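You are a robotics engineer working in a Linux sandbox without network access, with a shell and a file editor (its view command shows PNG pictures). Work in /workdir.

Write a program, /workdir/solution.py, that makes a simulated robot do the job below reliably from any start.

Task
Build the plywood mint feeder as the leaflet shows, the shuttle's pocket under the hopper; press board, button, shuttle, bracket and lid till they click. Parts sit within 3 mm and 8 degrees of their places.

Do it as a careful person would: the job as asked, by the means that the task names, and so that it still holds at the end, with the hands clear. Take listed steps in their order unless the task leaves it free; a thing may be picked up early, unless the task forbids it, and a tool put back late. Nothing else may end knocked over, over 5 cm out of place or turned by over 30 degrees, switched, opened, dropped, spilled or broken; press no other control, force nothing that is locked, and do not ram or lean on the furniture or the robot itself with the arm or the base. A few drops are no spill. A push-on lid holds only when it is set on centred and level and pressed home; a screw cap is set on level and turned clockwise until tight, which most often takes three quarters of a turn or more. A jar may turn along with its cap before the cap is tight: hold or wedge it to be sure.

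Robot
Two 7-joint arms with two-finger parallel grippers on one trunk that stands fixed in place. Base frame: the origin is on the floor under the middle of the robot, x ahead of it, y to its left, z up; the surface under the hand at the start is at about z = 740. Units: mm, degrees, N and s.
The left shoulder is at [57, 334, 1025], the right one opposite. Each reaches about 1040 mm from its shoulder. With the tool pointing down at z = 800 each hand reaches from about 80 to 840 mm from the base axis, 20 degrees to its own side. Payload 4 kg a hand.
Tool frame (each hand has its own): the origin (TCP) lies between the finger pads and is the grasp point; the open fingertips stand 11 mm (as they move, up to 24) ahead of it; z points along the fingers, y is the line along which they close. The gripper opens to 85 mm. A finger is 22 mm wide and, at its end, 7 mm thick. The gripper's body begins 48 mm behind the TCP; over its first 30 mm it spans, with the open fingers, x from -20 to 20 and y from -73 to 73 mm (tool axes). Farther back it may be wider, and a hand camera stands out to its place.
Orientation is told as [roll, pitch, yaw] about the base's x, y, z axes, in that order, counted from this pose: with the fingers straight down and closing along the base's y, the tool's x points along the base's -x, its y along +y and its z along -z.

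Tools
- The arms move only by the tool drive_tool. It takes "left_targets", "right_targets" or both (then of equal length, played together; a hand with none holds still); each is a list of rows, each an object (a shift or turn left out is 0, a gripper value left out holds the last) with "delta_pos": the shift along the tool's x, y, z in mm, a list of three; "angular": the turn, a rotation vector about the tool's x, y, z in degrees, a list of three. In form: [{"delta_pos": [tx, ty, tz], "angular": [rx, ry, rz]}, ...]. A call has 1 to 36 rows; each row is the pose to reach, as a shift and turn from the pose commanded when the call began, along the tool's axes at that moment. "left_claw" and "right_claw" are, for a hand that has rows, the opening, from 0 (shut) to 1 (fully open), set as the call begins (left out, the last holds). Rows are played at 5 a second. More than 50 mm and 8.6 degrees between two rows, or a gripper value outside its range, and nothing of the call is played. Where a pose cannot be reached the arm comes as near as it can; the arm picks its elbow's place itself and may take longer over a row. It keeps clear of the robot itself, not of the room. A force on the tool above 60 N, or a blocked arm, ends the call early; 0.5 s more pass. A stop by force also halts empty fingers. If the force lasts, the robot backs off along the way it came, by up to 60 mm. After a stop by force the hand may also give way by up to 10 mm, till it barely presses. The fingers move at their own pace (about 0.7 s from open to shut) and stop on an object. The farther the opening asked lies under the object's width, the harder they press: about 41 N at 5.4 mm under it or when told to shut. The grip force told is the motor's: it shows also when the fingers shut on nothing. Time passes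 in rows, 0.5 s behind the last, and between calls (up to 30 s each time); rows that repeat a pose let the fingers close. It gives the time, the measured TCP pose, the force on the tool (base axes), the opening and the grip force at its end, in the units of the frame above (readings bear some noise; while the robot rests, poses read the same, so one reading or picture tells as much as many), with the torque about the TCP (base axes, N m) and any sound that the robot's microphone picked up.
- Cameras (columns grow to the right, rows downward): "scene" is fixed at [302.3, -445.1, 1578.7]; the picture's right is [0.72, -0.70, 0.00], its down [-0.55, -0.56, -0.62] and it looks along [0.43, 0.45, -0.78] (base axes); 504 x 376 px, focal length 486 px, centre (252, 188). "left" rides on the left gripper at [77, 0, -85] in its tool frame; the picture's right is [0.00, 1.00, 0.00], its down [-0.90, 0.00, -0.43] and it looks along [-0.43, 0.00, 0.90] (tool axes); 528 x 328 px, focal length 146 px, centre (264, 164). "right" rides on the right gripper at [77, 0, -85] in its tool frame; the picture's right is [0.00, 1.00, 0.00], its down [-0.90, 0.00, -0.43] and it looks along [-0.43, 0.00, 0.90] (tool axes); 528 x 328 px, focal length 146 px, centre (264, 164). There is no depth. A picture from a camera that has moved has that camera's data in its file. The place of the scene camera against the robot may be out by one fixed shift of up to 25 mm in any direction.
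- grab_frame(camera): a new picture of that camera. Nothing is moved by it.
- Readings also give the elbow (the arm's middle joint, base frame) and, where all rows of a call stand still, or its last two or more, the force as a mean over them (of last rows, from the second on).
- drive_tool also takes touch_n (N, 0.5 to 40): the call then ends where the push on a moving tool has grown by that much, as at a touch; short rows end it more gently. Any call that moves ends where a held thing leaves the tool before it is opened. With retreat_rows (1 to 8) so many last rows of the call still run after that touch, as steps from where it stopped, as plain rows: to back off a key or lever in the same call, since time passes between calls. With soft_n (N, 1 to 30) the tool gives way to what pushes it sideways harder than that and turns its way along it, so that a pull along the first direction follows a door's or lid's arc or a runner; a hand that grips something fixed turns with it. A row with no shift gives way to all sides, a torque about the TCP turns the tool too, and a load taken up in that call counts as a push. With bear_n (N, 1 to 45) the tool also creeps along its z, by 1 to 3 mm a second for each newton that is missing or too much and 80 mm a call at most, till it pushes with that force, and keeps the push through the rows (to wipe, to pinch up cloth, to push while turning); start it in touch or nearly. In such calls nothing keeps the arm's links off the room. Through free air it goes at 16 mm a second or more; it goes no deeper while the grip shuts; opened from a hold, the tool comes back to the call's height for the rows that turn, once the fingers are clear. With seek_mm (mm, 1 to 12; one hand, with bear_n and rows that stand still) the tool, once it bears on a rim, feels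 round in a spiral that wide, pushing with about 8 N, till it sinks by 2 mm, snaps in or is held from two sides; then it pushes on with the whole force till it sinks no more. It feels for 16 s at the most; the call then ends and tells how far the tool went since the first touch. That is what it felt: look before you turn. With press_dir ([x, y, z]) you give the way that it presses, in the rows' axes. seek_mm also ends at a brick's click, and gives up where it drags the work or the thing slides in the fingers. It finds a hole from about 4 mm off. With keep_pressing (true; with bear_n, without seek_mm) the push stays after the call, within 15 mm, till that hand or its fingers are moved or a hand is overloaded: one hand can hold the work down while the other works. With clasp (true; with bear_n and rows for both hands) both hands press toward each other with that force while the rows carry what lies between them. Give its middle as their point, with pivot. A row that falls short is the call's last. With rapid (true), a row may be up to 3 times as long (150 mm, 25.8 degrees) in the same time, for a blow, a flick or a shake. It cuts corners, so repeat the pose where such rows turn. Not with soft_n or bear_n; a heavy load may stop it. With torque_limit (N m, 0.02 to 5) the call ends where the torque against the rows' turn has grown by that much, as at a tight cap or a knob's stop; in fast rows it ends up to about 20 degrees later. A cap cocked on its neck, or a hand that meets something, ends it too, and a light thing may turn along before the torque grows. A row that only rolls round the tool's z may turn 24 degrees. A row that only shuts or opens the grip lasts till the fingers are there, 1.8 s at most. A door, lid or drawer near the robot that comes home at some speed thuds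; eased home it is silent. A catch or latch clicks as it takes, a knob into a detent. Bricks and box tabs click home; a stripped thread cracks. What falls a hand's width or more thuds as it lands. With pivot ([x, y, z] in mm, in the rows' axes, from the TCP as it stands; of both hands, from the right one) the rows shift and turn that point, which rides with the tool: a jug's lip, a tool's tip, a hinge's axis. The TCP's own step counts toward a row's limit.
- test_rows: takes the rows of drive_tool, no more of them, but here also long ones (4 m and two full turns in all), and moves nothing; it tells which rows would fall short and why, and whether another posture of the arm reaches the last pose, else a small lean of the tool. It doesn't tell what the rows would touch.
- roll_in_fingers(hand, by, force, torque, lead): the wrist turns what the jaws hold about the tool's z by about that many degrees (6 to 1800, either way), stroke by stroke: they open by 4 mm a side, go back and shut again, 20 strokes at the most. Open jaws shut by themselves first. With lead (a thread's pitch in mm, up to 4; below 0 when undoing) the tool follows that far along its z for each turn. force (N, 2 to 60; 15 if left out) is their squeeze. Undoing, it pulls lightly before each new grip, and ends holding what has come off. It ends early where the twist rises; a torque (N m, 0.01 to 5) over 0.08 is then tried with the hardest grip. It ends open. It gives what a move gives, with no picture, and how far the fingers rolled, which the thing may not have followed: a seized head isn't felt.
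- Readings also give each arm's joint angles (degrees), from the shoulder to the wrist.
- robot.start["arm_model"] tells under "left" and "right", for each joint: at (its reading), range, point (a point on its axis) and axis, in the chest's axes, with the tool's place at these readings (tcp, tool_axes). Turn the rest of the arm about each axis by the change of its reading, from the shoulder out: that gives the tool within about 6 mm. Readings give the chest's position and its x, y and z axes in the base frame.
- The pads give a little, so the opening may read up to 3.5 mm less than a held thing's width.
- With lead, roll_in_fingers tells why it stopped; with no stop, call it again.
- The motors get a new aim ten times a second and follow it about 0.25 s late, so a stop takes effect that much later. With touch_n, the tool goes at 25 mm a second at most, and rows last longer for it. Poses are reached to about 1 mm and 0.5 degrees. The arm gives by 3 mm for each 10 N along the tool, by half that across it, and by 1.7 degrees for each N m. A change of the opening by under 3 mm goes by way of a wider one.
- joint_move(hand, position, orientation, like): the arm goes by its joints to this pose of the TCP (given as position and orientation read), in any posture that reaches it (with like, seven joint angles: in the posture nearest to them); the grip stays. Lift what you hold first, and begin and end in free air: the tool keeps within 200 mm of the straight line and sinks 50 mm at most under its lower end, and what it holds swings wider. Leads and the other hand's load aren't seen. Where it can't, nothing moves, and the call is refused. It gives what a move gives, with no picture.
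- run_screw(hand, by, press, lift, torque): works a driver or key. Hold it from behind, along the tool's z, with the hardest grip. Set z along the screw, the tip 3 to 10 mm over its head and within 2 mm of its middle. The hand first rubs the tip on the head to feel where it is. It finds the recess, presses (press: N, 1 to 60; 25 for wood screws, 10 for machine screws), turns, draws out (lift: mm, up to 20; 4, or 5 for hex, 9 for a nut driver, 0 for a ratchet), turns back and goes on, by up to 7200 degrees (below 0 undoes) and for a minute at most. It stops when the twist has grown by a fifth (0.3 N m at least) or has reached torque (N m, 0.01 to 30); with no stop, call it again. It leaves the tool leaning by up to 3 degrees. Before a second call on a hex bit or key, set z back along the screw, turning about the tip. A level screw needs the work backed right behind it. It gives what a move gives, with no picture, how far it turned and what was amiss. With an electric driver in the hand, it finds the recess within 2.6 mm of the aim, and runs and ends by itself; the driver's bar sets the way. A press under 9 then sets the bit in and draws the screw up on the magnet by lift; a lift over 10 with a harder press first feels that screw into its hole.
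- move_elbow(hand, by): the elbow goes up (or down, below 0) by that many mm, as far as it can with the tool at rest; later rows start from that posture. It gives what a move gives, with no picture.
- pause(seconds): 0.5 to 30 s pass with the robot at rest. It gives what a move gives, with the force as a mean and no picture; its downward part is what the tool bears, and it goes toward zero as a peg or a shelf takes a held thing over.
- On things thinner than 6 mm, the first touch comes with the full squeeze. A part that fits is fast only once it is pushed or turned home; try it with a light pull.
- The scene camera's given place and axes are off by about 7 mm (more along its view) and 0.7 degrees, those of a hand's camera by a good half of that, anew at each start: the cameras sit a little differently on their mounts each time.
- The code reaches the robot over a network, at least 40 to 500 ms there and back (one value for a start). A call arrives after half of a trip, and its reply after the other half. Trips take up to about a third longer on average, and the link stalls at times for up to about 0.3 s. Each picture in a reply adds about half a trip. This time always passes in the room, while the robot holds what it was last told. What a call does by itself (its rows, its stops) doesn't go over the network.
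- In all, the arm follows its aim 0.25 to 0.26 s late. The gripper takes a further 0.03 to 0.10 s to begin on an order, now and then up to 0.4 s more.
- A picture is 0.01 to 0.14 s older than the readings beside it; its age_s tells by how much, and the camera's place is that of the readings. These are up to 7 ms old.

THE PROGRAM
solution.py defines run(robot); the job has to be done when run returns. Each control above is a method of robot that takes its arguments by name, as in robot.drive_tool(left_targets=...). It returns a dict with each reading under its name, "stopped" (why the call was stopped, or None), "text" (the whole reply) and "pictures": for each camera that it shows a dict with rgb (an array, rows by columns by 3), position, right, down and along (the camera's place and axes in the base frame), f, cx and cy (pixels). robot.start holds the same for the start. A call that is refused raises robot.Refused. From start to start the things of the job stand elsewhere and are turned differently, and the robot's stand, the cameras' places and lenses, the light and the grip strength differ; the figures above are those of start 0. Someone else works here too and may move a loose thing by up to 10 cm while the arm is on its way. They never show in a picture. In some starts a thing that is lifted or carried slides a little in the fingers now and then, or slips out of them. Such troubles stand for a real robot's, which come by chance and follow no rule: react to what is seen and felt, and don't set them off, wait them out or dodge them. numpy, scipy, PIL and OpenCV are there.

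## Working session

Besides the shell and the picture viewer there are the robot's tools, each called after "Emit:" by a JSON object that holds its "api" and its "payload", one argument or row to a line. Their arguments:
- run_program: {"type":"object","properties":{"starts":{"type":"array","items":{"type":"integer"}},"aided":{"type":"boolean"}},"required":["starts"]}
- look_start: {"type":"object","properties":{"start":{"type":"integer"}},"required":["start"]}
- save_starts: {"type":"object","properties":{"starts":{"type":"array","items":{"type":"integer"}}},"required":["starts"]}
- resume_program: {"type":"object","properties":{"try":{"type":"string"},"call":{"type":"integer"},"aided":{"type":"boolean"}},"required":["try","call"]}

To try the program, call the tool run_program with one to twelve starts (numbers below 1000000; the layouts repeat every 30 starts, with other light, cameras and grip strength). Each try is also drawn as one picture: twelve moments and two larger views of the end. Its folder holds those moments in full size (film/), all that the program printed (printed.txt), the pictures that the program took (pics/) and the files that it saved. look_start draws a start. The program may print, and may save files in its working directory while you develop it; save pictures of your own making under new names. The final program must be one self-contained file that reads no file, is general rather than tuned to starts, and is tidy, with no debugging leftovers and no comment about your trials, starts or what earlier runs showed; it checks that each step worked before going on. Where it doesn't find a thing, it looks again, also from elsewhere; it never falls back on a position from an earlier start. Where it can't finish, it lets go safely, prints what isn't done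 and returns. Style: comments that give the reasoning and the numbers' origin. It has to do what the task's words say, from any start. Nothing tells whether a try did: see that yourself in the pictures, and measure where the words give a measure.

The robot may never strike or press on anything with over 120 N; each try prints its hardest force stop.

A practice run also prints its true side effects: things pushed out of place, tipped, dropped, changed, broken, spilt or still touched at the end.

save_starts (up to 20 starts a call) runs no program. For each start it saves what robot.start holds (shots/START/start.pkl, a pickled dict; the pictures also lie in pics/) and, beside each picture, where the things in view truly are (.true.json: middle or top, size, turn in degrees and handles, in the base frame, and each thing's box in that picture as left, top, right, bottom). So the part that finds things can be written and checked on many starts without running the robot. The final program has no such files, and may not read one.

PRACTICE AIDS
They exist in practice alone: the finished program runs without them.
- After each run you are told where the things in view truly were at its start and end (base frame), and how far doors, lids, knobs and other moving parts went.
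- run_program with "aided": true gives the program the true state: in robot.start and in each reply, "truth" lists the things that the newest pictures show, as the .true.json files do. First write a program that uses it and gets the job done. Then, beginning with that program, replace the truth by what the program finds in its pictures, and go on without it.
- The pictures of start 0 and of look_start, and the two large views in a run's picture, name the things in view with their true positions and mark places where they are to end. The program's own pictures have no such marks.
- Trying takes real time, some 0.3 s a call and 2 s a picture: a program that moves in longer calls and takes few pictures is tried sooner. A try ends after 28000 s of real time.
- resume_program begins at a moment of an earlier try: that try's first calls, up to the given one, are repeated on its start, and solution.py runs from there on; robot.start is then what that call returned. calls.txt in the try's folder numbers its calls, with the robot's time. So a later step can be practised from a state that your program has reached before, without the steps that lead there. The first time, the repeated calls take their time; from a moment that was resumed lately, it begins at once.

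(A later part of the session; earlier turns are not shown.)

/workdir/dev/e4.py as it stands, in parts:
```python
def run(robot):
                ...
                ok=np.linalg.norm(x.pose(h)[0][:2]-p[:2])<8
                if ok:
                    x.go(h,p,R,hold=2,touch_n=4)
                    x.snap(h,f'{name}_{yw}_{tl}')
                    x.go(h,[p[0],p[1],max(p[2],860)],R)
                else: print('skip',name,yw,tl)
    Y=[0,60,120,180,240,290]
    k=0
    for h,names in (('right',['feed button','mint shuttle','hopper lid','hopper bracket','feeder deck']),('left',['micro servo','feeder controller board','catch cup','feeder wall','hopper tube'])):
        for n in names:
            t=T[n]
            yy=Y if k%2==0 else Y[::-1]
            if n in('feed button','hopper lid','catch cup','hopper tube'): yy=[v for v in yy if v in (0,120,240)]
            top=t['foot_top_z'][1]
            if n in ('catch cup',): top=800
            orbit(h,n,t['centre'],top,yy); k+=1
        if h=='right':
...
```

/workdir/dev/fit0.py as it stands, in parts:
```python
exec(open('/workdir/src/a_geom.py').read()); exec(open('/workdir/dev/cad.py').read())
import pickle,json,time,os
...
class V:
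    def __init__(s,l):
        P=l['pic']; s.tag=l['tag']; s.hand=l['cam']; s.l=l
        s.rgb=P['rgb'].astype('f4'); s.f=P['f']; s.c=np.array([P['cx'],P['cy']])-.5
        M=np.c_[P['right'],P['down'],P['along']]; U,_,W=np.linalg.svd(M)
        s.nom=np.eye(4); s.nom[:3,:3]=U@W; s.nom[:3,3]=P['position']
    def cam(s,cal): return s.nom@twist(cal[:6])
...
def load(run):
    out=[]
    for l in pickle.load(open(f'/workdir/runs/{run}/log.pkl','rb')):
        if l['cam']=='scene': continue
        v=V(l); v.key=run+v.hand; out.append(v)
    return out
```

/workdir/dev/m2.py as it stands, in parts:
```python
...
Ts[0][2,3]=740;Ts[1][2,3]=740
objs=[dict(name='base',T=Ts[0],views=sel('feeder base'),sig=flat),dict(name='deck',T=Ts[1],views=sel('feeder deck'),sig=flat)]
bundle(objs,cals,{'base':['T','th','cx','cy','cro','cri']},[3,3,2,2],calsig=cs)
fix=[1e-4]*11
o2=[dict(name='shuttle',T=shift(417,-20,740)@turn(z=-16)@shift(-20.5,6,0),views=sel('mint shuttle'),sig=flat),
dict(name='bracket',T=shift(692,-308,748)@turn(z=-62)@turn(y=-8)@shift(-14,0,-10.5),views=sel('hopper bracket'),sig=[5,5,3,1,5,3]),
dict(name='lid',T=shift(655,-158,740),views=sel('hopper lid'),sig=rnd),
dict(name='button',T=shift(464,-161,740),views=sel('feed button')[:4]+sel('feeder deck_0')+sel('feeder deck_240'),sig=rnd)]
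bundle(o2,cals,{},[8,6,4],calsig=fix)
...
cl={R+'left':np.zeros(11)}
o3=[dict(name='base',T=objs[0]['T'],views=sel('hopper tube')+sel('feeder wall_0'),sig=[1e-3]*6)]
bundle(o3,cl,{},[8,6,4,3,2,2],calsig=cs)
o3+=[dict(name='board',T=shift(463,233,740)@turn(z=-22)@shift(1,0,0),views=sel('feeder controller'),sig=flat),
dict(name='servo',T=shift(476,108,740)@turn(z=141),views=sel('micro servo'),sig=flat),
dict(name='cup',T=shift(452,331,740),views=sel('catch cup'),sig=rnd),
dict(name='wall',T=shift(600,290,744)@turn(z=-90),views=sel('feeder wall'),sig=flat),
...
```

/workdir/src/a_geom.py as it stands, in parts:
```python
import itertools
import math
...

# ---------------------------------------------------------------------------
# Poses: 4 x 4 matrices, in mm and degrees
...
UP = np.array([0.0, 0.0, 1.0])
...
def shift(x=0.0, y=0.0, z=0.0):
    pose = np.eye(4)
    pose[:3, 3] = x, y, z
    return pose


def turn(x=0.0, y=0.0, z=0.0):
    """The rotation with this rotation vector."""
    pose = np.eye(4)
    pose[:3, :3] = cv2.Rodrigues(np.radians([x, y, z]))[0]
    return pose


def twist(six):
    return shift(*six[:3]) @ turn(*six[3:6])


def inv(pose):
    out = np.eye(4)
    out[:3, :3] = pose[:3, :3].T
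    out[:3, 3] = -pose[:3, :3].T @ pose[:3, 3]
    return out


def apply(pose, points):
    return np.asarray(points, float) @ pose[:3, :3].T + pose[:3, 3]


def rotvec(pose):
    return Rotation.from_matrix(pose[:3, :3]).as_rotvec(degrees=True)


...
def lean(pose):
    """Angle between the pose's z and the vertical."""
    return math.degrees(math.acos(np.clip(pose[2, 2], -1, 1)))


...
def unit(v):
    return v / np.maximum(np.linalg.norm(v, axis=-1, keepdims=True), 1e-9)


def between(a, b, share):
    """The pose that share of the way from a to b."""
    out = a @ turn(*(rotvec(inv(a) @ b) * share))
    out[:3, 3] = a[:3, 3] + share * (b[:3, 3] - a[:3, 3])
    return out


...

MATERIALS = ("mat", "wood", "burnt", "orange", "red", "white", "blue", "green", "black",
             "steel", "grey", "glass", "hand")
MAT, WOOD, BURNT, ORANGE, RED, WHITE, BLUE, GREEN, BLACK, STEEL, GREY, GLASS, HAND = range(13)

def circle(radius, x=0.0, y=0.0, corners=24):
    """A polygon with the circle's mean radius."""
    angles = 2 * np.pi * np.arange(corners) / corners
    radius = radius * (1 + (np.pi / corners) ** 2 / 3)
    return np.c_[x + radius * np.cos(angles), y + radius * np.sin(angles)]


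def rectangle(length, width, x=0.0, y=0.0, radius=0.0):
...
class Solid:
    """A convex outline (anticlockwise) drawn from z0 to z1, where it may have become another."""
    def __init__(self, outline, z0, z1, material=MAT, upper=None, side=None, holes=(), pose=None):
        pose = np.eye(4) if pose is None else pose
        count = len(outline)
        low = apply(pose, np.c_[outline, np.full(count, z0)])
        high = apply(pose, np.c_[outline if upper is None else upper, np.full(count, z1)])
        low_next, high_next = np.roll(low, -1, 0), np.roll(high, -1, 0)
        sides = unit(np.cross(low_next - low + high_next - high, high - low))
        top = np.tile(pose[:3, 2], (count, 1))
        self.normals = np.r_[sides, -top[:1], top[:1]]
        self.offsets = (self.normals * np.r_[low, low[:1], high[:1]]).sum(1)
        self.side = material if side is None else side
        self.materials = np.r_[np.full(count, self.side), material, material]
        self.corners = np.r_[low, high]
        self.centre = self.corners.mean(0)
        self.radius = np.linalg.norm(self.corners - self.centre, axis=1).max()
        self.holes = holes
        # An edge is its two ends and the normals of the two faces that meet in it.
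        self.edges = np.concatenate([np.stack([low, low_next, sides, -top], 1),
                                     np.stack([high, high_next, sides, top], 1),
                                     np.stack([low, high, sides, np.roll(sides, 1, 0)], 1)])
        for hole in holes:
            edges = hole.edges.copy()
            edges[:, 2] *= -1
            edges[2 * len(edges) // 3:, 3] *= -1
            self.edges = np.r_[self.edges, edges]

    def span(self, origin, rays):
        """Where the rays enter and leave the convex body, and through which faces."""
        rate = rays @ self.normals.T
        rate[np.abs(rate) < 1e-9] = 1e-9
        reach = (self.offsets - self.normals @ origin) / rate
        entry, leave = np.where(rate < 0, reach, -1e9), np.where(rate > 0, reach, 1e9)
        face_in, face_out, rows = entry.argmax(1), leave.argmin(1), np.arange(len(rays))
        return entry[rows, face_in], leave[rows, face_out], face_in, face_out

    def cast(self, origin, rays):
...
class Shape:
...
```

View /tmp/a.png

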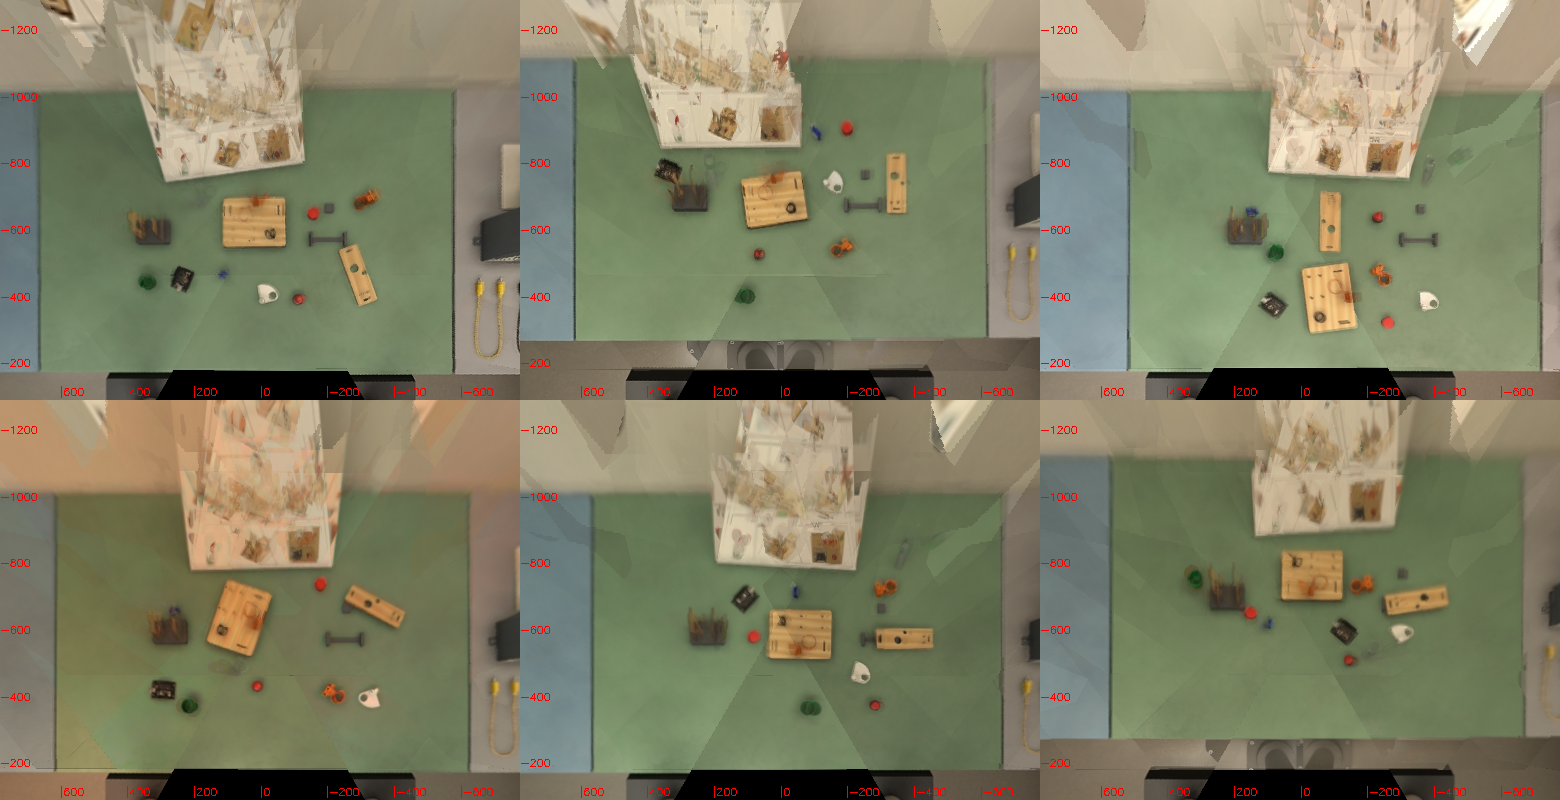

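```bash
cd /workdir; python3 - <<'E'
s=open('src/a_geom.py').read()
i=s.index('import itertools'); j=s.index('# ------')
s='''"""Builds the plywood mint feeder with two arms and their hand cameras.

Every thing on the mat has a small solid model. The models are matched to the pictures, first by
colour and then by their edges, and the same models keep the hands clear of the work.
"""
import functools
import itertools
import math

import cv2
import numpy as np
from scipy import ndimage
from scipy.spatial import ConvexHull
from scipy.spatial.transform import Rotation

'''+s[j:]
s=s.replace('''MATERIALS = ("mat", "wood", "burnt", "orange", "red", "white", "blue", "green", "black",
             "steel", "grey", "glass", "hand")
''','')
open('src/a_geom.py','w').write(s)
E
cat > src/b_parts.py <<'E'


# ---------------------------------------------------------------------------
# The kit. Sizes are measured from close pictures of the parts, to about 0.3 mm. Each frame has
# its origin in the part's foot and its axes along those of the finished feeder.
# ---------------------------------------------------------------------------

ON_EDGE = turn(*[120 / 3 ** 0.5] * 3)  # draws an outline in the y-z plane, and its depth along x


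def rod(radius, z0, z1, material=MAT, x=0.0, y=0.0, **more):
    return Solid(circle(radius, x, y, 24 if radius > 4 else 12), z0, z1, material, **more)


def block(length, width, z0, z1, material=MAT, x=0.0, y=0.0, radius=0.0, **more):
    return Solid(rectangle(length, width, x, y, radius), z0, z1, material, **more)


def outline_round(*point_lists):
    points = np.concatenate(point_lists)
    return points[ConvexHull(points).vertices]


def arc(radius, first, last, count, x=0.0, y=0.0):
    angles = np.radians(np.linspace(first, last, count))
    return np.c_[x + radius * np.cos(angles), y + radius * np.sin(angles)]


class Pinch:
    """Where the pads may close on a part: the middle between them, the line and the width.

    The fingertips go `depth` past the middle. With no line, any line across the part's z will do.
    A pinch that is not `good` serves only where no good one is free.
    """

    def __init__(self, middle, line, width, depth, good=True):
        self.middle, self.width, self.depth, self.good = np.array(middle, float), width, depth, good
        self.line = None if line is None else np.array(line, float)


class Kind:
    """A sort of thing: its shape, the colour that it is found by and how it can be gripped.

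    `folds` is 0 for a round thing, 2 for one that is the same after a half turn, else 1.
    """

    def __init__(self, name, shape, colour, folds=1, pinches=(), rests=()):
        self.name, self.shape, self.colour, self.folds = name, shape, colour, folds
        self.pinches = pinches
        self.rests = [np.eye(4), *rests]  # how it is laid out, over the level of the mat

    @functools.cached_property
    def falls(self):
        """The other ways it can come to lie: on the faces of its hull that its weight is over."""
        shape = self.shape
        steps = [np.linspace(a, b, 25) for a, b in zip(shape.low, shape.high)]
        cells = np.stack(np.meshgrid(*steps), -1).reshape(-1, 3)
        weight = cells[shape.depth_of(cells) < 0].mean(0)
        faces = ConvexHull(shape.corners).equations
        heights = -(faces[:, :3] @ weight + faces[:, 3])
        downs, poses = [-UP], []
        for face, height in sorted(zip(faces, heights), key=lambda pair: pair[1]):
            down = face[:3]
            turns = range(0, 360, 360 // self.folds if self.folds else 5)
            same = np.array([apply(turn(z=angle), down) for angle in turns])
            if (faces[:, :3] @ (weight + height * down) + faces[:, 3]).max() < 0.05 \
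                    and (same @ np.array(downs).T).max() < math.cos(math.radians(20)):
                downs.append(down)
                poses.append(shift(z=-face[3]) @ swing(down, -UP))
        return poses


X_LINE, Y_LINE = (1, 0, 0), (0, 1, 0)

BASE = Kind("base", Shape(
    block(190, 140, 0, 15, WOOD, radius=8, side=BURNT,
          holes=[block(6.4, 32.4, 4, 15, x=x, y=34) for x in (-76, 76)]),
    rod(21, 15, 17, ORANGE, -31, 22, holes=[rod(19.3, 15, 17, x=-31, y=22)]),
    rod(15, 15, 25, BLACK, 52, -36, holes=[rod(10.8, 15, 25, x=52, y=-36)]),
    block(29, 18, 15, 59, ORANGE, 5.5, 53, holes=[block(24.5, 14, 49, 59, x=5.5, y=53)]),
    *[rod(radius, z0, z1, BLACK, x, y) for x in (-69, -7) for y in (-20, -52)
      for radius, z0, z1 in ((3.5, 15, 19), (1.3, 19, 23))]),
    WOOD, pinches=[Pinch((5.5, 53, 42), Y_LINE, 18, 12), Pinch((5.5, 53, 42), X_LINE, 29, 12, False)])

BOARD = Kind("board", Shape(
    block(72, 54, 0, 1.6, BLACK,
          holes=[rod(2.1, 0, 1.6, x=x, y=y) for x in (-31, 31) for y in (-16, 16)]),
    block(15.4, 12, 1.6, 8.2, STEEL, -29.8, -1.6),
    *[block(46.6, 6, 1.6, 10, BLACK, y=y) for y in (-23.8, 23.8)]),
    BLACK, pinches=[Pinch((x, 0, 4), Y_LINE, 54, 4, x == 0) for x in (0, -16, 16)])

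BUTTON = Kind("button", Shape(
    rod(10, 0, 10, BLACK), rod(15.3, 10, 17.6, BLACK), rod(11.6, 17.6, 20.5, RED),
    Solid(circle(11.6), 20.5, 23, RED, upper=circle(5))),
    RED, 0, [Pinch((0, 0, 14), None, 30.6, 2.5)])

CUP = Kind("cup", Shape(
    Solid(circle(18.3), 0, 24.5, GREEN, upper=circle(21.9),
          holes=[Solid(circle(17.5), 2, 24.5, upper=circle(20.7))]),
    rod(22.5, 24.5, 30, GREEN, holes=[rod(20.7, 24.5, 30)])),
    GREEN, 0, [Pinch((0, 0, 26), None, 45, 6)])

SERVO = Kind("servo", Shape(
    block(22.5, 12, 0, 22, BLUE), block(32, 12, 16.2, 18.1, BLUE),
    rod(5, 22, 29.5, BLUE, -5.5), rod(2.3, 29.5, 34, WHITE, -5.5)),
    BLUE, pinches=[Pinch((0, 0, 17), Y_LINE, 12, 4.5), Pinch((0, 0, 17), X_LINE, 32, 4.5, False)])

WALL = Kind("wall", Shape(
    Solid(rectangle(58, 58, 0, 40), -3, 3, WOOD, side=BURNT, pose=ON_EDGE,
          holes=[rod(11, -3, 3, y=40, pose=ON_EDGE)]),
    Solid(outline_round(rectangle(20, 6, 0, 72), rectangle(15.5, 9, 0, 73.5)), -3, 3, WOOD,
          side=BURNT, pose=ON_EDGE),
    Solid(rectangle(32, 11, 0, 5.5), -3, 3, WOOD, side=BURNT, pose=ON_EDGE)),
    WOOD, 2, [Pinch((0, 0, 62), X_LINE, 6, 8), Pinch((0, 0, 54), Y_LINE, 58, 8, False)],
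    rests=[shift(z=4)])  # the rack's slots end 4 mm over the mat

DECK = Kind("deck", Shape(
    block(176, 58, 0, 6, WOOD, radius=5, side=BURNT,
          holes=[block(6.6, 20.6, 0, 6, x=-76), block(6.6, 20.6, 0, 6, x=76),
                 rod(12.5, 0, 6, x=-22, y=-4), rod(7, 0, 6, y=19)]),
    *[rod(2.9, 6, 14, WOOD, 58, y, side=BURNT) for y in (5, -13)]),
    WOOD, pinches=[Pinch((x, 0, 3), Y_LINE, 58, 5, x == 0) for x in (0, -20, 20, -45, 45)],
    # It may lie across its 12 mm stand, or hang off either end of it.
    rests=[shift(z=12), *[shift(z=88 * abs(math.sin(math.radians(a)))) @ turn(y=a)
                          for a in (-20, -9, 9, 20)]])

SHUTTLE = Kind("shuttle", Shape(
    Solid(outline_round(arc(15.3, -148, -54, 9, 22, -23), arc(47.3, -46.3, 34.4, 14),
                        arc(7.8, 115, 210, 8)), 0, 4.8, WHITE, holes=[rod(11.7, 0, 4.8, x=22, y=-23)]),
    rod(7.4, 4.8, 17.6, WHITE)),
    WHITE, pinches=[Pinch((0, 0, 12), None, 15, 5.5)])

BRACKET = Kind("bracket", Shape(
    rod(17.5, 7, 21, ORANGE, holes=[rod(15.5, 8, 21), rod(11.7, 7, 8.01)]),
    block(16, 34, 0, 20, ORANGE, 36, radius=2, holes=[rod(3.2, 0, 20, x=36, y=y) for y in (-9, 9)]),
    block(14, 14, 7, 16, ORANGE, 22.5)),
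    ORANGE, pinches=[Pinch((36, 0, 12), Y_LINE, 34, 5.5), Pinch((0, 0, 14), Y_LINE, 35, 5, False)],
    rests=[shift(z=-4.4) @ turn(y=-8.5)])  # the ring's weight tips it off its block

TUBE = Kind("tube", Shape(rod(14, 0, 60, GLASS), rod(14, 60, 71.5, GREEN), rod(14, 71.5, 85, GLASS)),
            GREEN, 0, [Pinch((0, 0, 62), None, 28, 12), Pinch((0, 0, 45), None, 28, 12, False)])

LID = Kind("lid", Shape(rod(16.7, 0, 11.8, RED)), RED, 0, [Pinch((0, 0, 6), None, 34, 5)])

# Things that are no part of the feeder, and stay where they are.
LEAFLET = Kind("leaflet", Shape(
    Solid(np.array([(-96.0, 0), (96, 0), (39, 265)]), -210, 210, WHITE, pose=ON_EDGE)), WHITE)
RACK = Kind("rack", Shape(block(100, 68, 0, 15, GREY, radius=5)), GREY, 2)
STAND = Kind("deck stand", Shape(block(10, 38, 0, 12, GREY, -50), block(10, 38, 0, 12, GREY, 50),
                                 block(90, 12, 0, 4, GREY)), GREY, 2)
PAD = Kind("bracket pad", Shape(block(26, 26, 0, 6.5, GREY)), GREY, 2)


# ---------------------------------------------------------------------------
# The hand, in its tool frame: the data sheet's figures, the rest measured from the other camera
# ---------------------------------------------------------------------------

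def tip_reach(opening):
    """How far the fingertips stand ahead of the TCP: 11 mm open and 24 shut, on a 57 mm link."""
    return math.sqrt(57.15 ** 2 - (opening / 2 - 5.5) ** 2) - 32.6


@functools.lru_cache(None)
def hand_shape(opening):
    """The hand at a whole number of mm of opening. The first four solids are the two fingers."""
    inner, tip = opening / 2, tip_reach(opening)
    knee = (inner + 31, tip - 46)
    outer = math.hypot(60, 0.45 * inner)  # the outer links' elbows spread from 60 to 63 mm
    fingers, links = [], []
    for side in (1, -1):
        def plate(half, *corners):
            return Solid(outline_round(np.array(corners) * (side, 1)), -half, half, HAND, pose=ON_EDGE)

        fingers += [plate(11, (inner, tip), (inner + 7.5, tip), (inner + 7.5, tip - 38), (inner, tip - 38)),
                    plate(11, (inner + 7.5, tip - 6), (inner + 14, tip - 8), (inner + 14, tip - 38),
                          (inner + 7.5, tip - 38))]
        links += [plate(14, (inner, tip - 38), (inner + 16, tip - 38), knee, (inner + 31, tip - 58),
                        (inner + 2, tip - 52)),
                  plate(20, (inner + 2, tip - 46), (inner + 16, tip - 44), (22, -78), (6, -84)),
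                  plate(13, knee, (inner + 35, tip - 54), (outer + 6, -92), (30, -100),
                        (inner + 18, tip - 54))]
    palm = np.array([(20.0, -48), (-20, -48), (-41, -78), (-38, -100), (38, -100), (41, -78)])
    return Shape(*fingers, *links, Solid(outline_round(palm), -21, 21, HAND, pose=ON_EDGE),
                 rod(39, -190, -98, HAND), block(28, 36, -128, -78, HAND, -44))


# These ride behind or round the camera, so they are in the way but never in its picture.
WRIST = Shape(block(66, 46, -128, -79, HAND, 69), block(50, 112, -192, -124, HAND, 61),
              rod(47, -340, -190, HAND))
E
python3 - <<'E'
s=open('/workdir/src/a_geom.py').read()
s=s.replace('''def between(a, b, share):''','''def swing(a, b):
    """The shortest rotation that takes the unit vector a to b."""
    axis = np.cross(a, b)
    if np.linalg.norm(axis) < 1e-6:
        axis = np.cross(a, np.eye(3)[np.argmin(np.abs(a))])
    return turn(*(unit(axis) * math.degrees(math.acos(np.clip(np.dot(a, b), -1, 1)))))


def between(a, b, share):''')
s=s.replace('''        self.radius = np.linalg.norm(self.corners - self.centre, axis=1).max()


def cast''','''        self.radius = np.linalg.norm(self.corners - self.centre, axis=1).max()

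    def depth_of(self, points):
        return np.min([solid.depth_of(points) for solid in self.solids], axis=0)

    @functools.cached_property
    def skin(self):
        """Points on the surface, close enough that nothing 6 mm thick passes between them."""
        points = [self.corners]
        for solid in self.solids:
            spacing = 4.0 if solid.radius < 30 else 6.0 if solid.radius < 50 else 8.0
            for a, b, c in solid.corners[ConvexHull(solid.corners).simplices]:
                count = int(max(np.linalg.norm(b - a), np.linalg.norm(c - a)) / spacing * 2) + 2
                s, t = np.mgrid[0:1:count * 1j, 0:1:count * 1j].reshape(2, -1, 1)
                face = (a + s * (b - a) + t * (c - a))[(s + t <= 1.001).ravel()]
                points.append(face[np.unique(np.round(face / spacing), axis=0, return_index=True)[1]])
        points = np.concatenate(points)
        return points[np.unique(np.round(points / 3), axis=0, return_index=True)[1]]


def cast''')
open('/workdir/src/a_geom.py','w').write(s)
E
cat > src/c_vision.py <<'E'


# ---------------------------------------------------------------------------
# Pictures
# ---------------------------------------------------------------------------

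#COLOURS#


def colour_features(rgb):
    """Redness, blueness and brightness, as logarithms; the 12 tames the grain of dark pixels."""
    red, green, blue = np.moveaxis(np.log(rgb + 12.0), -1, 0)
    return np.stack([red - green, blue - green, (red + green + blue) / 3], -1)


def material_shares(rgb):
    """For each colour, how likely each material is."""
    features = colour_features(rgb).reshape(-1, 3).astype(np.float32)
    odds = np.zeros((HAND + 1, len(features)), np.float32)
    for material, mean, spread in COLOUR_CLOUDS:
        root = np.linalg.cholesky(np.linalg.inv(spread)).astype(np.float32)
        far = (((features - np.float32(mean)) @ root) ** 2).sum(1)
        odds[material] += np.prod(np.diag(root)) * (1 + far / 8) ** -5.5  # Student's t, 8 degrees
    odds /= odds.sum(0) + 0.02  # the rest is for colours that nothing of the kit has
    return (ALIKE @ odds).reshape(-1, *rgb.shape[:-1])


class Lens:
    """What is learnt about one hand's camera: the error of its mount and its colour of the mat."""

    def __init__(self):
        self.error = np.eye(4)
        self.mat = None


def picture_pose(picture):
    pose = shift(*picture["position"])
    u, _, v = np.linalg.svd(np.c_[picture["right"], picture["down"], picture["along"]])
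    pose[:3, :3] = u @ v
    return pose


class View:
    """One picture of a hand's camera, in colours that are evened out by those of the mat."""

    def __init__(self, picture, lens, tool, opening):
        self.lens, self.tool, self.stated = lens, tool, picture_pose(picture)
        self.hand = (hand_shape(round(np.clip(opening, 0, 85))), tool)
        self.focal, self.middle = picture["f"], np.array([picture["cx"], picture["cy"]]) - 0.5
        rgb = np.asarray(picture["rgb"], np.float32)
        self.size = np.array(rgb.shape[1::-1])
        self.rgb = rgb * np.float32(TYPICAL[MAT] / self.mat_colour(rgb))

    def mat_colour(self, rgb):
        """The first picture is taken from high up, where the mat fills the middle of the view."""
        rows, columns = rgb.shape[:2]
        if self.lens.mat is None:
            middle = rgb[rows // 5:rows // 2, columns // 4:-columns // 4]
            self.lens.mat = np.median(middle.reshape(-1, 3), 0)
        sample = rgb[::4, ::4].reshape(-1, 3)
        off = np.abs(colour_features(sample) - colour_features(self.lens.mat))
        mat = sample[(off < (0.07, 0.1, 0.5)).all(1)]
        return np.median(mat, 0) if len(mat) > len(sample) // 20 else self.lens.mat

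    @property
    def pose(self):
        return self.stated @ self.lens.error

    def project(self, points):
        """Pixels; what lies behind the camera comes out far outside the picture."""
        local = apply(inv(self.pose), points)
        pixels = local[..., :2] / np.maximum(local[..., 2:], 1) * self.focal + self.middle
        return np.where(local[..., 2:] > 1, pixels, -1e4)

    def rays(self, pixels):
        local = np.c_[(pixels - self.middle) / self.focal, np.ones(len(pixels))]
        return unit(local) @ self.pose[:3, :3].T

    def cast(self, scene, pixels):
        return cast(scene, self.pose[:3, 3], self.rays(pixels))

    def scale(self, point):
        """Pixels for each mm at that point."""
        return self.focal / max(apply(inv(self.pose), point)[2], 20)

    def sample(self, image, pixels):
        pixels = np.float32(pixels)
        return cv2.remap(image, pixels[..., 0], pixels[..., 1], cv2.INTER_LINEAR)

    def render(self, scene):
        """Material and list index of what each pixel should show, in blocks of 2 x 2 pixels."""
        grid = np.stack(np.meshgrid(*[np.arange(0.5, n, 2) for n in self.size]), -1)
        _, _, material, owner = self.cast(scene, grid.reshape(-1, 2))
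        return [cv2.resize(np.int16(image).reshape(grid.shape[:2]), tuple(self.size),
                           interpolation=cv2.INTER_NEAREST) for image in (material, owner)]

    @functools.cached_property
    def clear(self):
        """1 where the camera's own hand is not in the way. The links are only roughly known."""
        local = apply(inv(self.pose) @ self.tool, self.hand[0].corners)
        mask, first = np.ones(self.size[::-1], np.uint8), 0
        for index, solid in enumerate(self.hand[0].solids):
            corners, first = local[first:first + len(solid.corners)], first + len(solid.corners)
            if corners[:, 2].min() > 1:
                outline = cv2.convexHull(np.int32(np.round(self.project(apply(self.tool, solid.corners)))))
                cv2.fillConvexPoly(mask, outline, 0)
                cv2.polylines(mask, [outline], True, 0, 3 if index < 4 else 9)
        mask[:4] = mask[-4:] = mask[:, :4] = mask[:, -4:] = 0
        return mask

    def shows(self, points):
        pixels = np.clip(np.round(self.project(points)), 0, self.size - 1).astype(int)
        return self.clear[pixels[..., 1], pixels[..., 0]] > 0

    @functools.cached_property
    def shares(self):
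        return material_shares(self.rgb)

    def expected_edges(self, shape, pose, others, spacing):
        """Points along the shape's edges that should show, each with the direction across the edge
        in the picture and the step in colour that is expected there."""
        edges, eye = shape.edges, apply(inv(pose), self.pose[:3, 3])
        facing = np.einsum("ij,ikj->ki", eye - edges[:, :2].mean(1), edges[:, 2:]) > 0
        sharp = (edges[:, 2] * edges[:, 3]).sum(1) < SMOOTH
        ends = apply(pose, edges[(facing[0] != facing[1]) | (sharp & facing[0]), :2])
        ends = ends[apply(inv(self.pose), ends)[..., 2].min(1) > 5]
        along = np.diff(self.project(ends), axis=1)[:, 0]
        lengths = np.minimum(np.linalg.norm(along, axis=1), 600) + 1e-6
        marks = np.arange(spacing / 2, lengths.sum(), spacing)
        which = np.searchsorted(np.cumsum(lengths), marks)
        back = (np.cumsum(lengths)[which] - marks) / lengths[which]
        points = ends[which, 1] + back[:, None] * (ends[which, 0] - ends[which, 1])
        keep = self.shows(points)
        points, across = points[keep], unit(along[which][keep])[:, ::-1] * (-1, 1)
        # An edge counts if it is in front, and has the same two faces beside it for 1.5 pixels.
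        beside = self.project(points) + np.array([-1.5, -0.2, 0.2, 1.5])[:, None, None] * across
        far, normal, material, owner = self.cast([(shape, pose), *others], beside.reshape(-1, 2))
        far, material, owner = far.reshape(4, -1), material.reshape(4, -1), owner.reshape(4, -1)
        normal = normal.reshape(4, -1, 3)
        same = (material[1:] == material[:-1]) & ((normal[1:] * normal[:-1]).sum(2) > SMOOTH)
        distance = np.linalg.norm(points - self.pose[:3, 3], axis=1)
        own = np.where(owner[1:3] == 0, far[1:3], np.inf).min(0)
        colours = TYPICAL[material[1:3]] * (0.7 + 0.3 * np.clip(normal[1:3, :, 2:], 0, 1))
        step = colours[1] - colours[0]
        keep = (np.abs(own - distance) < 2.5 + distance / self.focal) & same[0] & same[2] & ~same[1] \
            & (far[1:3].min(0) > own - 2) & (np.linalg.norm(step, axis=1) > 14)
        return points[keep], across[keep], step[keep]

    def edges(self, shape, pose, others, reach):
        """The expected edge points with how far off, in pixels, and how clear each is in the picture."""
        spacing = np.clip(self.scale(apply(pose, shape.centre)) * shape.radius / 25, 1, 4)
        points, across, step = self.expected_edges(shape, pose, others, spacing)
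        if not len(points):
            return points, across, np.zeros(0), np.zeros(0)
        places = np.arange(-reach - 1.5, reach + 1.51, 0.5)
        lines = self.project(points)[:, None] + places[:, None] * across[:, None]
        along = across[:, None, ::-1] * (1, -1)
        profile = sum(self.sample(self.rgb, lines + side * along) for side in (-0.7, 0, 0.7)) / 3
        rise, places = profile[:, 4:] - profile[:, :-4], places[2:-2]
        size = np.linalg.norm(rise, axis=2)
        peak = (size[:, 1:-1] >= size[:, :-2]) & (size[:, 1:-1] > size[:, 2:])
        fitting = (rise * unit(step)[:, None]).sum(2)[:, 1:-1] > 0.3 * size[:, 1:-1]
        # A step much stronger than the expected one is no better a match for that.
        strength = np.minimum(size[:, 1:-1] / np.clip(0.4 * np.linalg.norm(step, axis=1), 16, 45)[:, None], 1.5)
        merit = peak * fitting * strength * np.exp(-0.8 * (places[1:-1] / reach) ** 2)
        rows, best = np.arange(len(points)), merit.argmax(1)
        before, at, after = (size[rows, best + k] for k in range(3))
        off = places[best + 1] + 0.25 * np.clip((before - after) / np.minimum(before - 2 * at + after, -1e-6), -1, 1)
        clarity = np.clip(1.5 * (peak * fitting * strength)[rows, best] - 0.3, 0, 1)
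        return points, across, off, clarity


SMOOTH = 0.68  # faces that differ by under 47 degrees show no edge between them


def fit(shape, pose, views, doubt, others=(), reaches=(6, 4, 3, 2, 2), axes=None, lens_doubt=None):
    """Moves the pose till the shape's edges lie on those in the views.

    `doubt` is how far the first pose may be out, in shifts along and turns about `axes` (else
    the base's). With `lens_doubt`, the mount of the views' camera is set right as well.
    """
    axes = np.eye(3) if axes is None else axes[:3, :3]
    first, centre, lens = pose, apply(pose, shape.centre), views[0].lens
    frame = shift(*centre)
    frame[:3, :3] = axes
    sigma = np.maximum(np.r_[doubt, np.zeros(6) if lens_doubt is None else lens_doubt], 1e-3)
    state, lens_error = np.zeros(12), lens.error
    for reach in reaches:
        system, pull = np.diag(sigma ** -2.0), -state / sigma ** 2
        for view in views:
            points, across, off, clarity = view.edges(shape, pose, others, reach)
            local = apply(inv(view.pose), points)
            # How the pixel moves across its edge, as the point moves in the camera's frame.
            rate = np.c_[across, -(across * local[:, :2]).sum(1) / local[:, 2]] * view.focal / local[:, 2:]
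            moved = rate @ view.pose[:3, :3].T @ axes
            lever = (points - apply(pose, shape.centre)) @ axes
            slope = np.c_[moved, np.radians(np.cross(lever, moved)), -rate, -np.radians(np.cross(local, rate))]
            # Neighbouring points share their errors: a view is worth 60 points of 0.3 pixels at most.
            weight = clarity / (1 + (off / max(0.4, reach / 3)) ** 2) / 0.3 ** 2 * 60 / (60 + len(off))
            system += slope.T @ (slope * weight[:, None])
            pull += slope.T @ (weight * off)
        state += np.linalg.solve(system, pull)
        pose = frame @ twist(state[:6]) @ inv(frame) @ first
        if lens_doubt is not None:
            lens.error = lens_error @ twist(state[6:])
    return pose


def match(shape, pose, views, others=()):
    """How well the views bear the pose out, from 0 to 1: by the edges found in their places and by
    the colours between them."""
    found = count = alike = area = 0.0
    for view in views:
        _, _, off, clarity = view.edges(shape, pose, others, 2)
        found, count = found + (clarity * np.exp(-off ** 2)).sum(), count + len(off)
        corners = np.clip(view.project(apply(pose, shape.corners)), 0, view.size - 1)
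        low, high = np.int32(corners.min(0)), np.int32(corners.max(0)) + 1
        step = max(1, int((high - low).max()) // 50)
        pixels = np.mgrid[low[0]:high[0]:step, low[1]:high[1]:step].reshape(2, -1).T
        pixels = pixels[view.clear[pixels[:, 1], pixels[:, 0]] > 0]
        _, _, material, owner = view.cast([(shape, pose), *others], pixels)
        own = (owner == 0) & (material != GLASS)
        shares = material_shares(view.rgb[pixels[own, 1], pixels[own, 0]])
        alike += shares[material[own], np.arange(own.sum())].sum() * step ** 2
        area += own.sum() * step ** 2
    return found / (count + 5), alike / (area + 5)
E
cat > dev/lib.py <<'E'
import pickle,json,time,os,sys,glob
def _src(parts):
    s=''.join(open(f'/workdir/src/{p}.py').read() for p in parts)
    return s.replace('#COLOURS#',open('/workdir/src/colours.py').read())
exec(_src(sorted(os.path.basename(f)[:-3] for f in glob.glob('/workdir/src/?_*.py'))))
np.set_printoptions(precision=2,suppress=True,linewidth=200)
def load(run):
    lens={'left':Lens(),'right':Lens()}; out=[]
    for l in pickle.load(open(f'/workdir/runs/{run}/log.pkl','rb')):
        if l['cam']=='scene' or l['tag'].startswith('hand'): continue
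        T=np.eye(4); T[:3,3],T[:3,:3]=l['pose']
        v=View(l['pic'],lens[l['cam']],T,l['open']); v.tag=l['tag']; v.side=l['cam']; v.truth=l['truth']; v.raw=l['pic']['rgb']; out.append(v)
    return out
def draw(v,scene,s=2,centre=None,half=60,tag=''):
    im=cv2.resize(np.clip(v.rgb[:,:,::-1],0,255).astype('u1'),None,fx=s,fy=s,interpolation=cv2.INTER_CUBIC).copy()
    for i,(sh,T) in enumerate(scene):
        P,a,off,cl=v.edges(sh,T,scene[:i]+scene[i+1:],2)
        for p,o,c in zip(v.project(P),off,cl): cv2.circle(im,tuple(((p+.5)*s).astype(int)),0,(255,255,0) if c*np.exp(-o*o)>.4 else (255,0,255),-1)
    if centre is not None:
        c=(np.clip(v.project(np.array(centre)),0,v.size)*s).astype(int); b=int(half*s); im=cv2.copyMakeBorder(im,b,b,b,b,0)[c[1]:c[1]+2*b,c[0]:c[0]+2*b]
    im=np.ascontiguousarray(im); cv2.putText(im,tag or getattr(v,'tag',''),(3,12),0,0.45,(0,255,255),1)
    return im
def grid(ims,n):
    ims=list(ims)
    while len(ims)%n: ims.append(ims[0]*0)
    return np.vstack([np.hstack(ims[i:i+n]) for i in range(0,len(ims),n)])
NAMES={'feeder base':BASE,'micro servo':SERVO,'catch cup':CUP,'feeder wall':WALL,'feeder deck':DECK,'hopper tube':TUBE,'feeder controller board':BOARD,'feed button':BUTTON,'mint shuttle':SHUTTLE,'hopper bracket':BRACKET,'hopper lid':LID,'feeder leaflet':LEAFLET}
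def truth_pose(t,sign=-1):
    k=NAMES[t['name']]
    return shift(*t['centre'])@turn(z=t['yaw'])@turn(y=sign*t['tilt'])@shift(*-k.shape.centre)
E
cat > src/colours.py <<'E'
TYPICAL = np.array([(105,125,90),(205,160,100),(55,38,25),(190,85,25),(185,35,30),(215,200,175),(30,45,150),(35,100,45),(35,33,30),(170,160,145),(75,68,68),(115,120,108),(25,25,22)],float)
COLOUR_CLOUDS=[(m,np.r_[np.log(c[0]+12)-np.log(c[1]+12),np.log(c[2]+12)-np.log(c[1]+12),np.log(c+12).mean()],np.diag([.07,.1,.25])**2) for m,c in enumerate(TYPICAL[:11])]
ALIKE=np.eye(13,dtype='f4')
E
cat > dev/c1.py <<'E'
exec(open('/workdir/dev/lib.py').read())
for k in (BOARD,BUTTON,CUP,SERVO,WALL,DECK,SHUTTLE,BRACKET,TUBE,LID): print(k.name,k.shape.centre,len(k.shape.skin),[round(lean(p)) for p in k.falls])
print(len(hand_shape(40).skin),len(WRIST.skin))
VS=load('007_start2'); 
for v in VS: v.lens.error=twist([0.118,-0.08,6.292,0.122,-0.007,0.134] if v.side=='right' else [-0.997,-1.086,-2.162,-0.067,0.1,0.23])
ims=[]
for v in VS[:4]+[VS[20],VS[-2]]:
    im=v.raw[:,:,::-1].copy(); c,_=cv2.findContours(v.clear,cv2.RETR_LIST,cv2.CHAIN_APPROX_NONE); cv2.drawContours(im,c,-1,(0,255,255),1); ims.append(im)
cv2.imwrite('/tmp/a.png',grid(ims,3))
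E
python3 dev/c1.py
```

```text
board [-0.75  0.    5.  ] 501 [180, 91, 91, 90]
button [ 0.   0.  11.5] 396 [180, 62, 90]
cup [ 0.  0. 15.] 758 [180, 80]
servo [ 0.  0. 17.] 254 [90, 90, 74, 140, 74, 116]
wall [ 0. -0. 39.] 422 [90, 90, 157, 180, 40]
deck [0. 0. 7.] 752 [177, 90, 90, 90, 90]
shuttle [19.73 -5.79  8.8 ] 419 [162, 90, 90, 110, 90, 90, 90]
bracket [13.2  0.  10.5] 700 [180, 90, 90, 90, 90]
tube [ 0.   0.  42.5] 776 [90, 180]
lid [0.  0.  5.9] 323 [180, 90]
4005 2969
```

View /tmp/a.png

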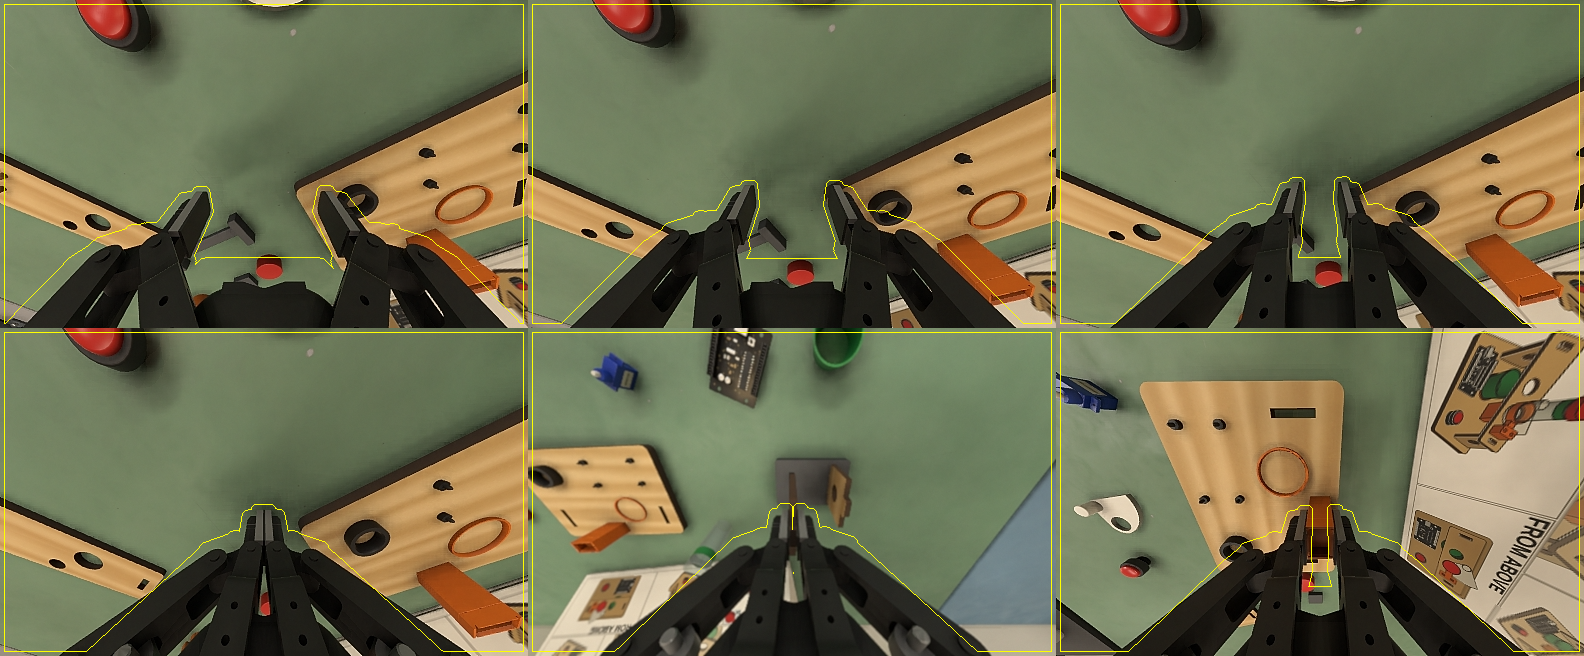

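```bash
cd /workdir; cat > dev/c2.py <<'E'
exec(open('/workdir/dev/lib.py').read())
runs=['008_start2']+[f'009_start{i}' for i in(5,13,0,9,16,1,10,19)]
out={}
for run in runs:
    VS=load(run); tr={}
    for v in VS:
        for t in v.truth:
            if t['name'] in NAMES: tr[(t['name'],t['centre'][1] if 'wall' in t['name'] else 0)]=t
    things=[]
    for t in tr.values():
        k=NAMES[t['name']]; T=truth_pose(t)
        if k is DECK and t['tilt']:
            T=max((truth_pose(t,s) for s in(-1,1)),key=lambda T:match(k.shape,fit(k.shape,T,VS,[2,2,2,1,1,1]),VS)[0])
        things.append([k,T])
    ws=[T for k,T in things if k is WALL]; things.append([RACK,shift(*(ws[0][:2,3]+ws[1][:2,3])/2,740)@turn(z=90)])
    sc=lambda me=None:[(k.shape,T) for i,(k,T) in enumerate(things) if i!=me]
    ib=[i for i,t in enumerate(things) if t[0] is BASE][0]
    for side in('left','right'):
        vs=[v for v in VS if v.side==side]
        T=fit(BASE.shape,things[ib][1],vs,[1,1,0,0,0,1],sc(ib),lens_doubt=[4,4,4,.5,.5,.5]); L=vs[0].lens.error
        print(run,side,T[:3,3]-things[ib][1][:3,3],L[:3,3],rotvec(L),np.array(match(BASE.shape,T,vs,sc(ib))),vs[0].lens.mat)
    s=''
    for i,(k,T) in enumerate(things):
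        free=k in(DECK,BRACKET)
        T2=fit(k.shape,T,VS,[2,2,2*free,2*free,2*free,2*(k.folds>0)],sc(i),reaches=(3,2,2)); things[i][1]=T2
        s+=f' {k.name} {gap(T,T2)[0]:.1f} {np.array(match(k.shape,T2,VS,sc(i)))}'
    print(s)
    data=[]
    for v in VS:
        m,o=v.render(sc()); key=(m+20*o).astype('f4')
        inner=(cv2.erode(key,np.ones((3,3)))==cv2.dilate(key,np.ones((3,3))))&(v.clear>0)
        rays=v.rays(np.mgrid[:328,:528][::-1].reshape(2,-1).T); P=v.pose[:3,3]+rays*((740-v.pose[2,3])/np.minimum(rays[:,2:],-1e-3))
        onmat=((P[:,0]>290)&(P[:,0]<720)&(np.abs(P[:,1])<480)).reshape(328,528)
        for mm in range(12):
            sel=inner&(m==mm)&((o>=0)|onmat); px=v.rgb[sel]; ow=o[sel]
            if len(px)>400: ii=np.random.choice(len(px),400); px=px[ii]; ow=ow[ii]
            data+=[(mm,things[a][0].name if a>=0 else 'mat',*p) for p,a in zip(px,ow)]
    out[run]=dict(things=[(k.name,T) for k,T in things],lens={v.side:v.lens.error for v in VS},data=data)
pickle.dump(out,open('/workdir/dev/c2.pkl','wb'))
E
time python3 dev/c2.py
```

```text
Traceback (most recent call last):
  File "/workdir/dev/c2.py", line 21, in <module>
    print(run,side,T[:3,3]-things[ib][1][:3,3],L[:3,3],rotvec(L),np.array(match(BASE.shape,T,vs,sc(ib))),vs[0].lens.mat)
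                                                                          ~~~~~^^^^^^^^^^^^^^^^^^^^^^^^
  File "<string>", line 632, in match
  File "<string>", line 434, in material_shares
ValueError: cannot reshape array of size 0 into shape (0)

real	0m1.020s
user	0m0.949s
sys	0m0.129s
```

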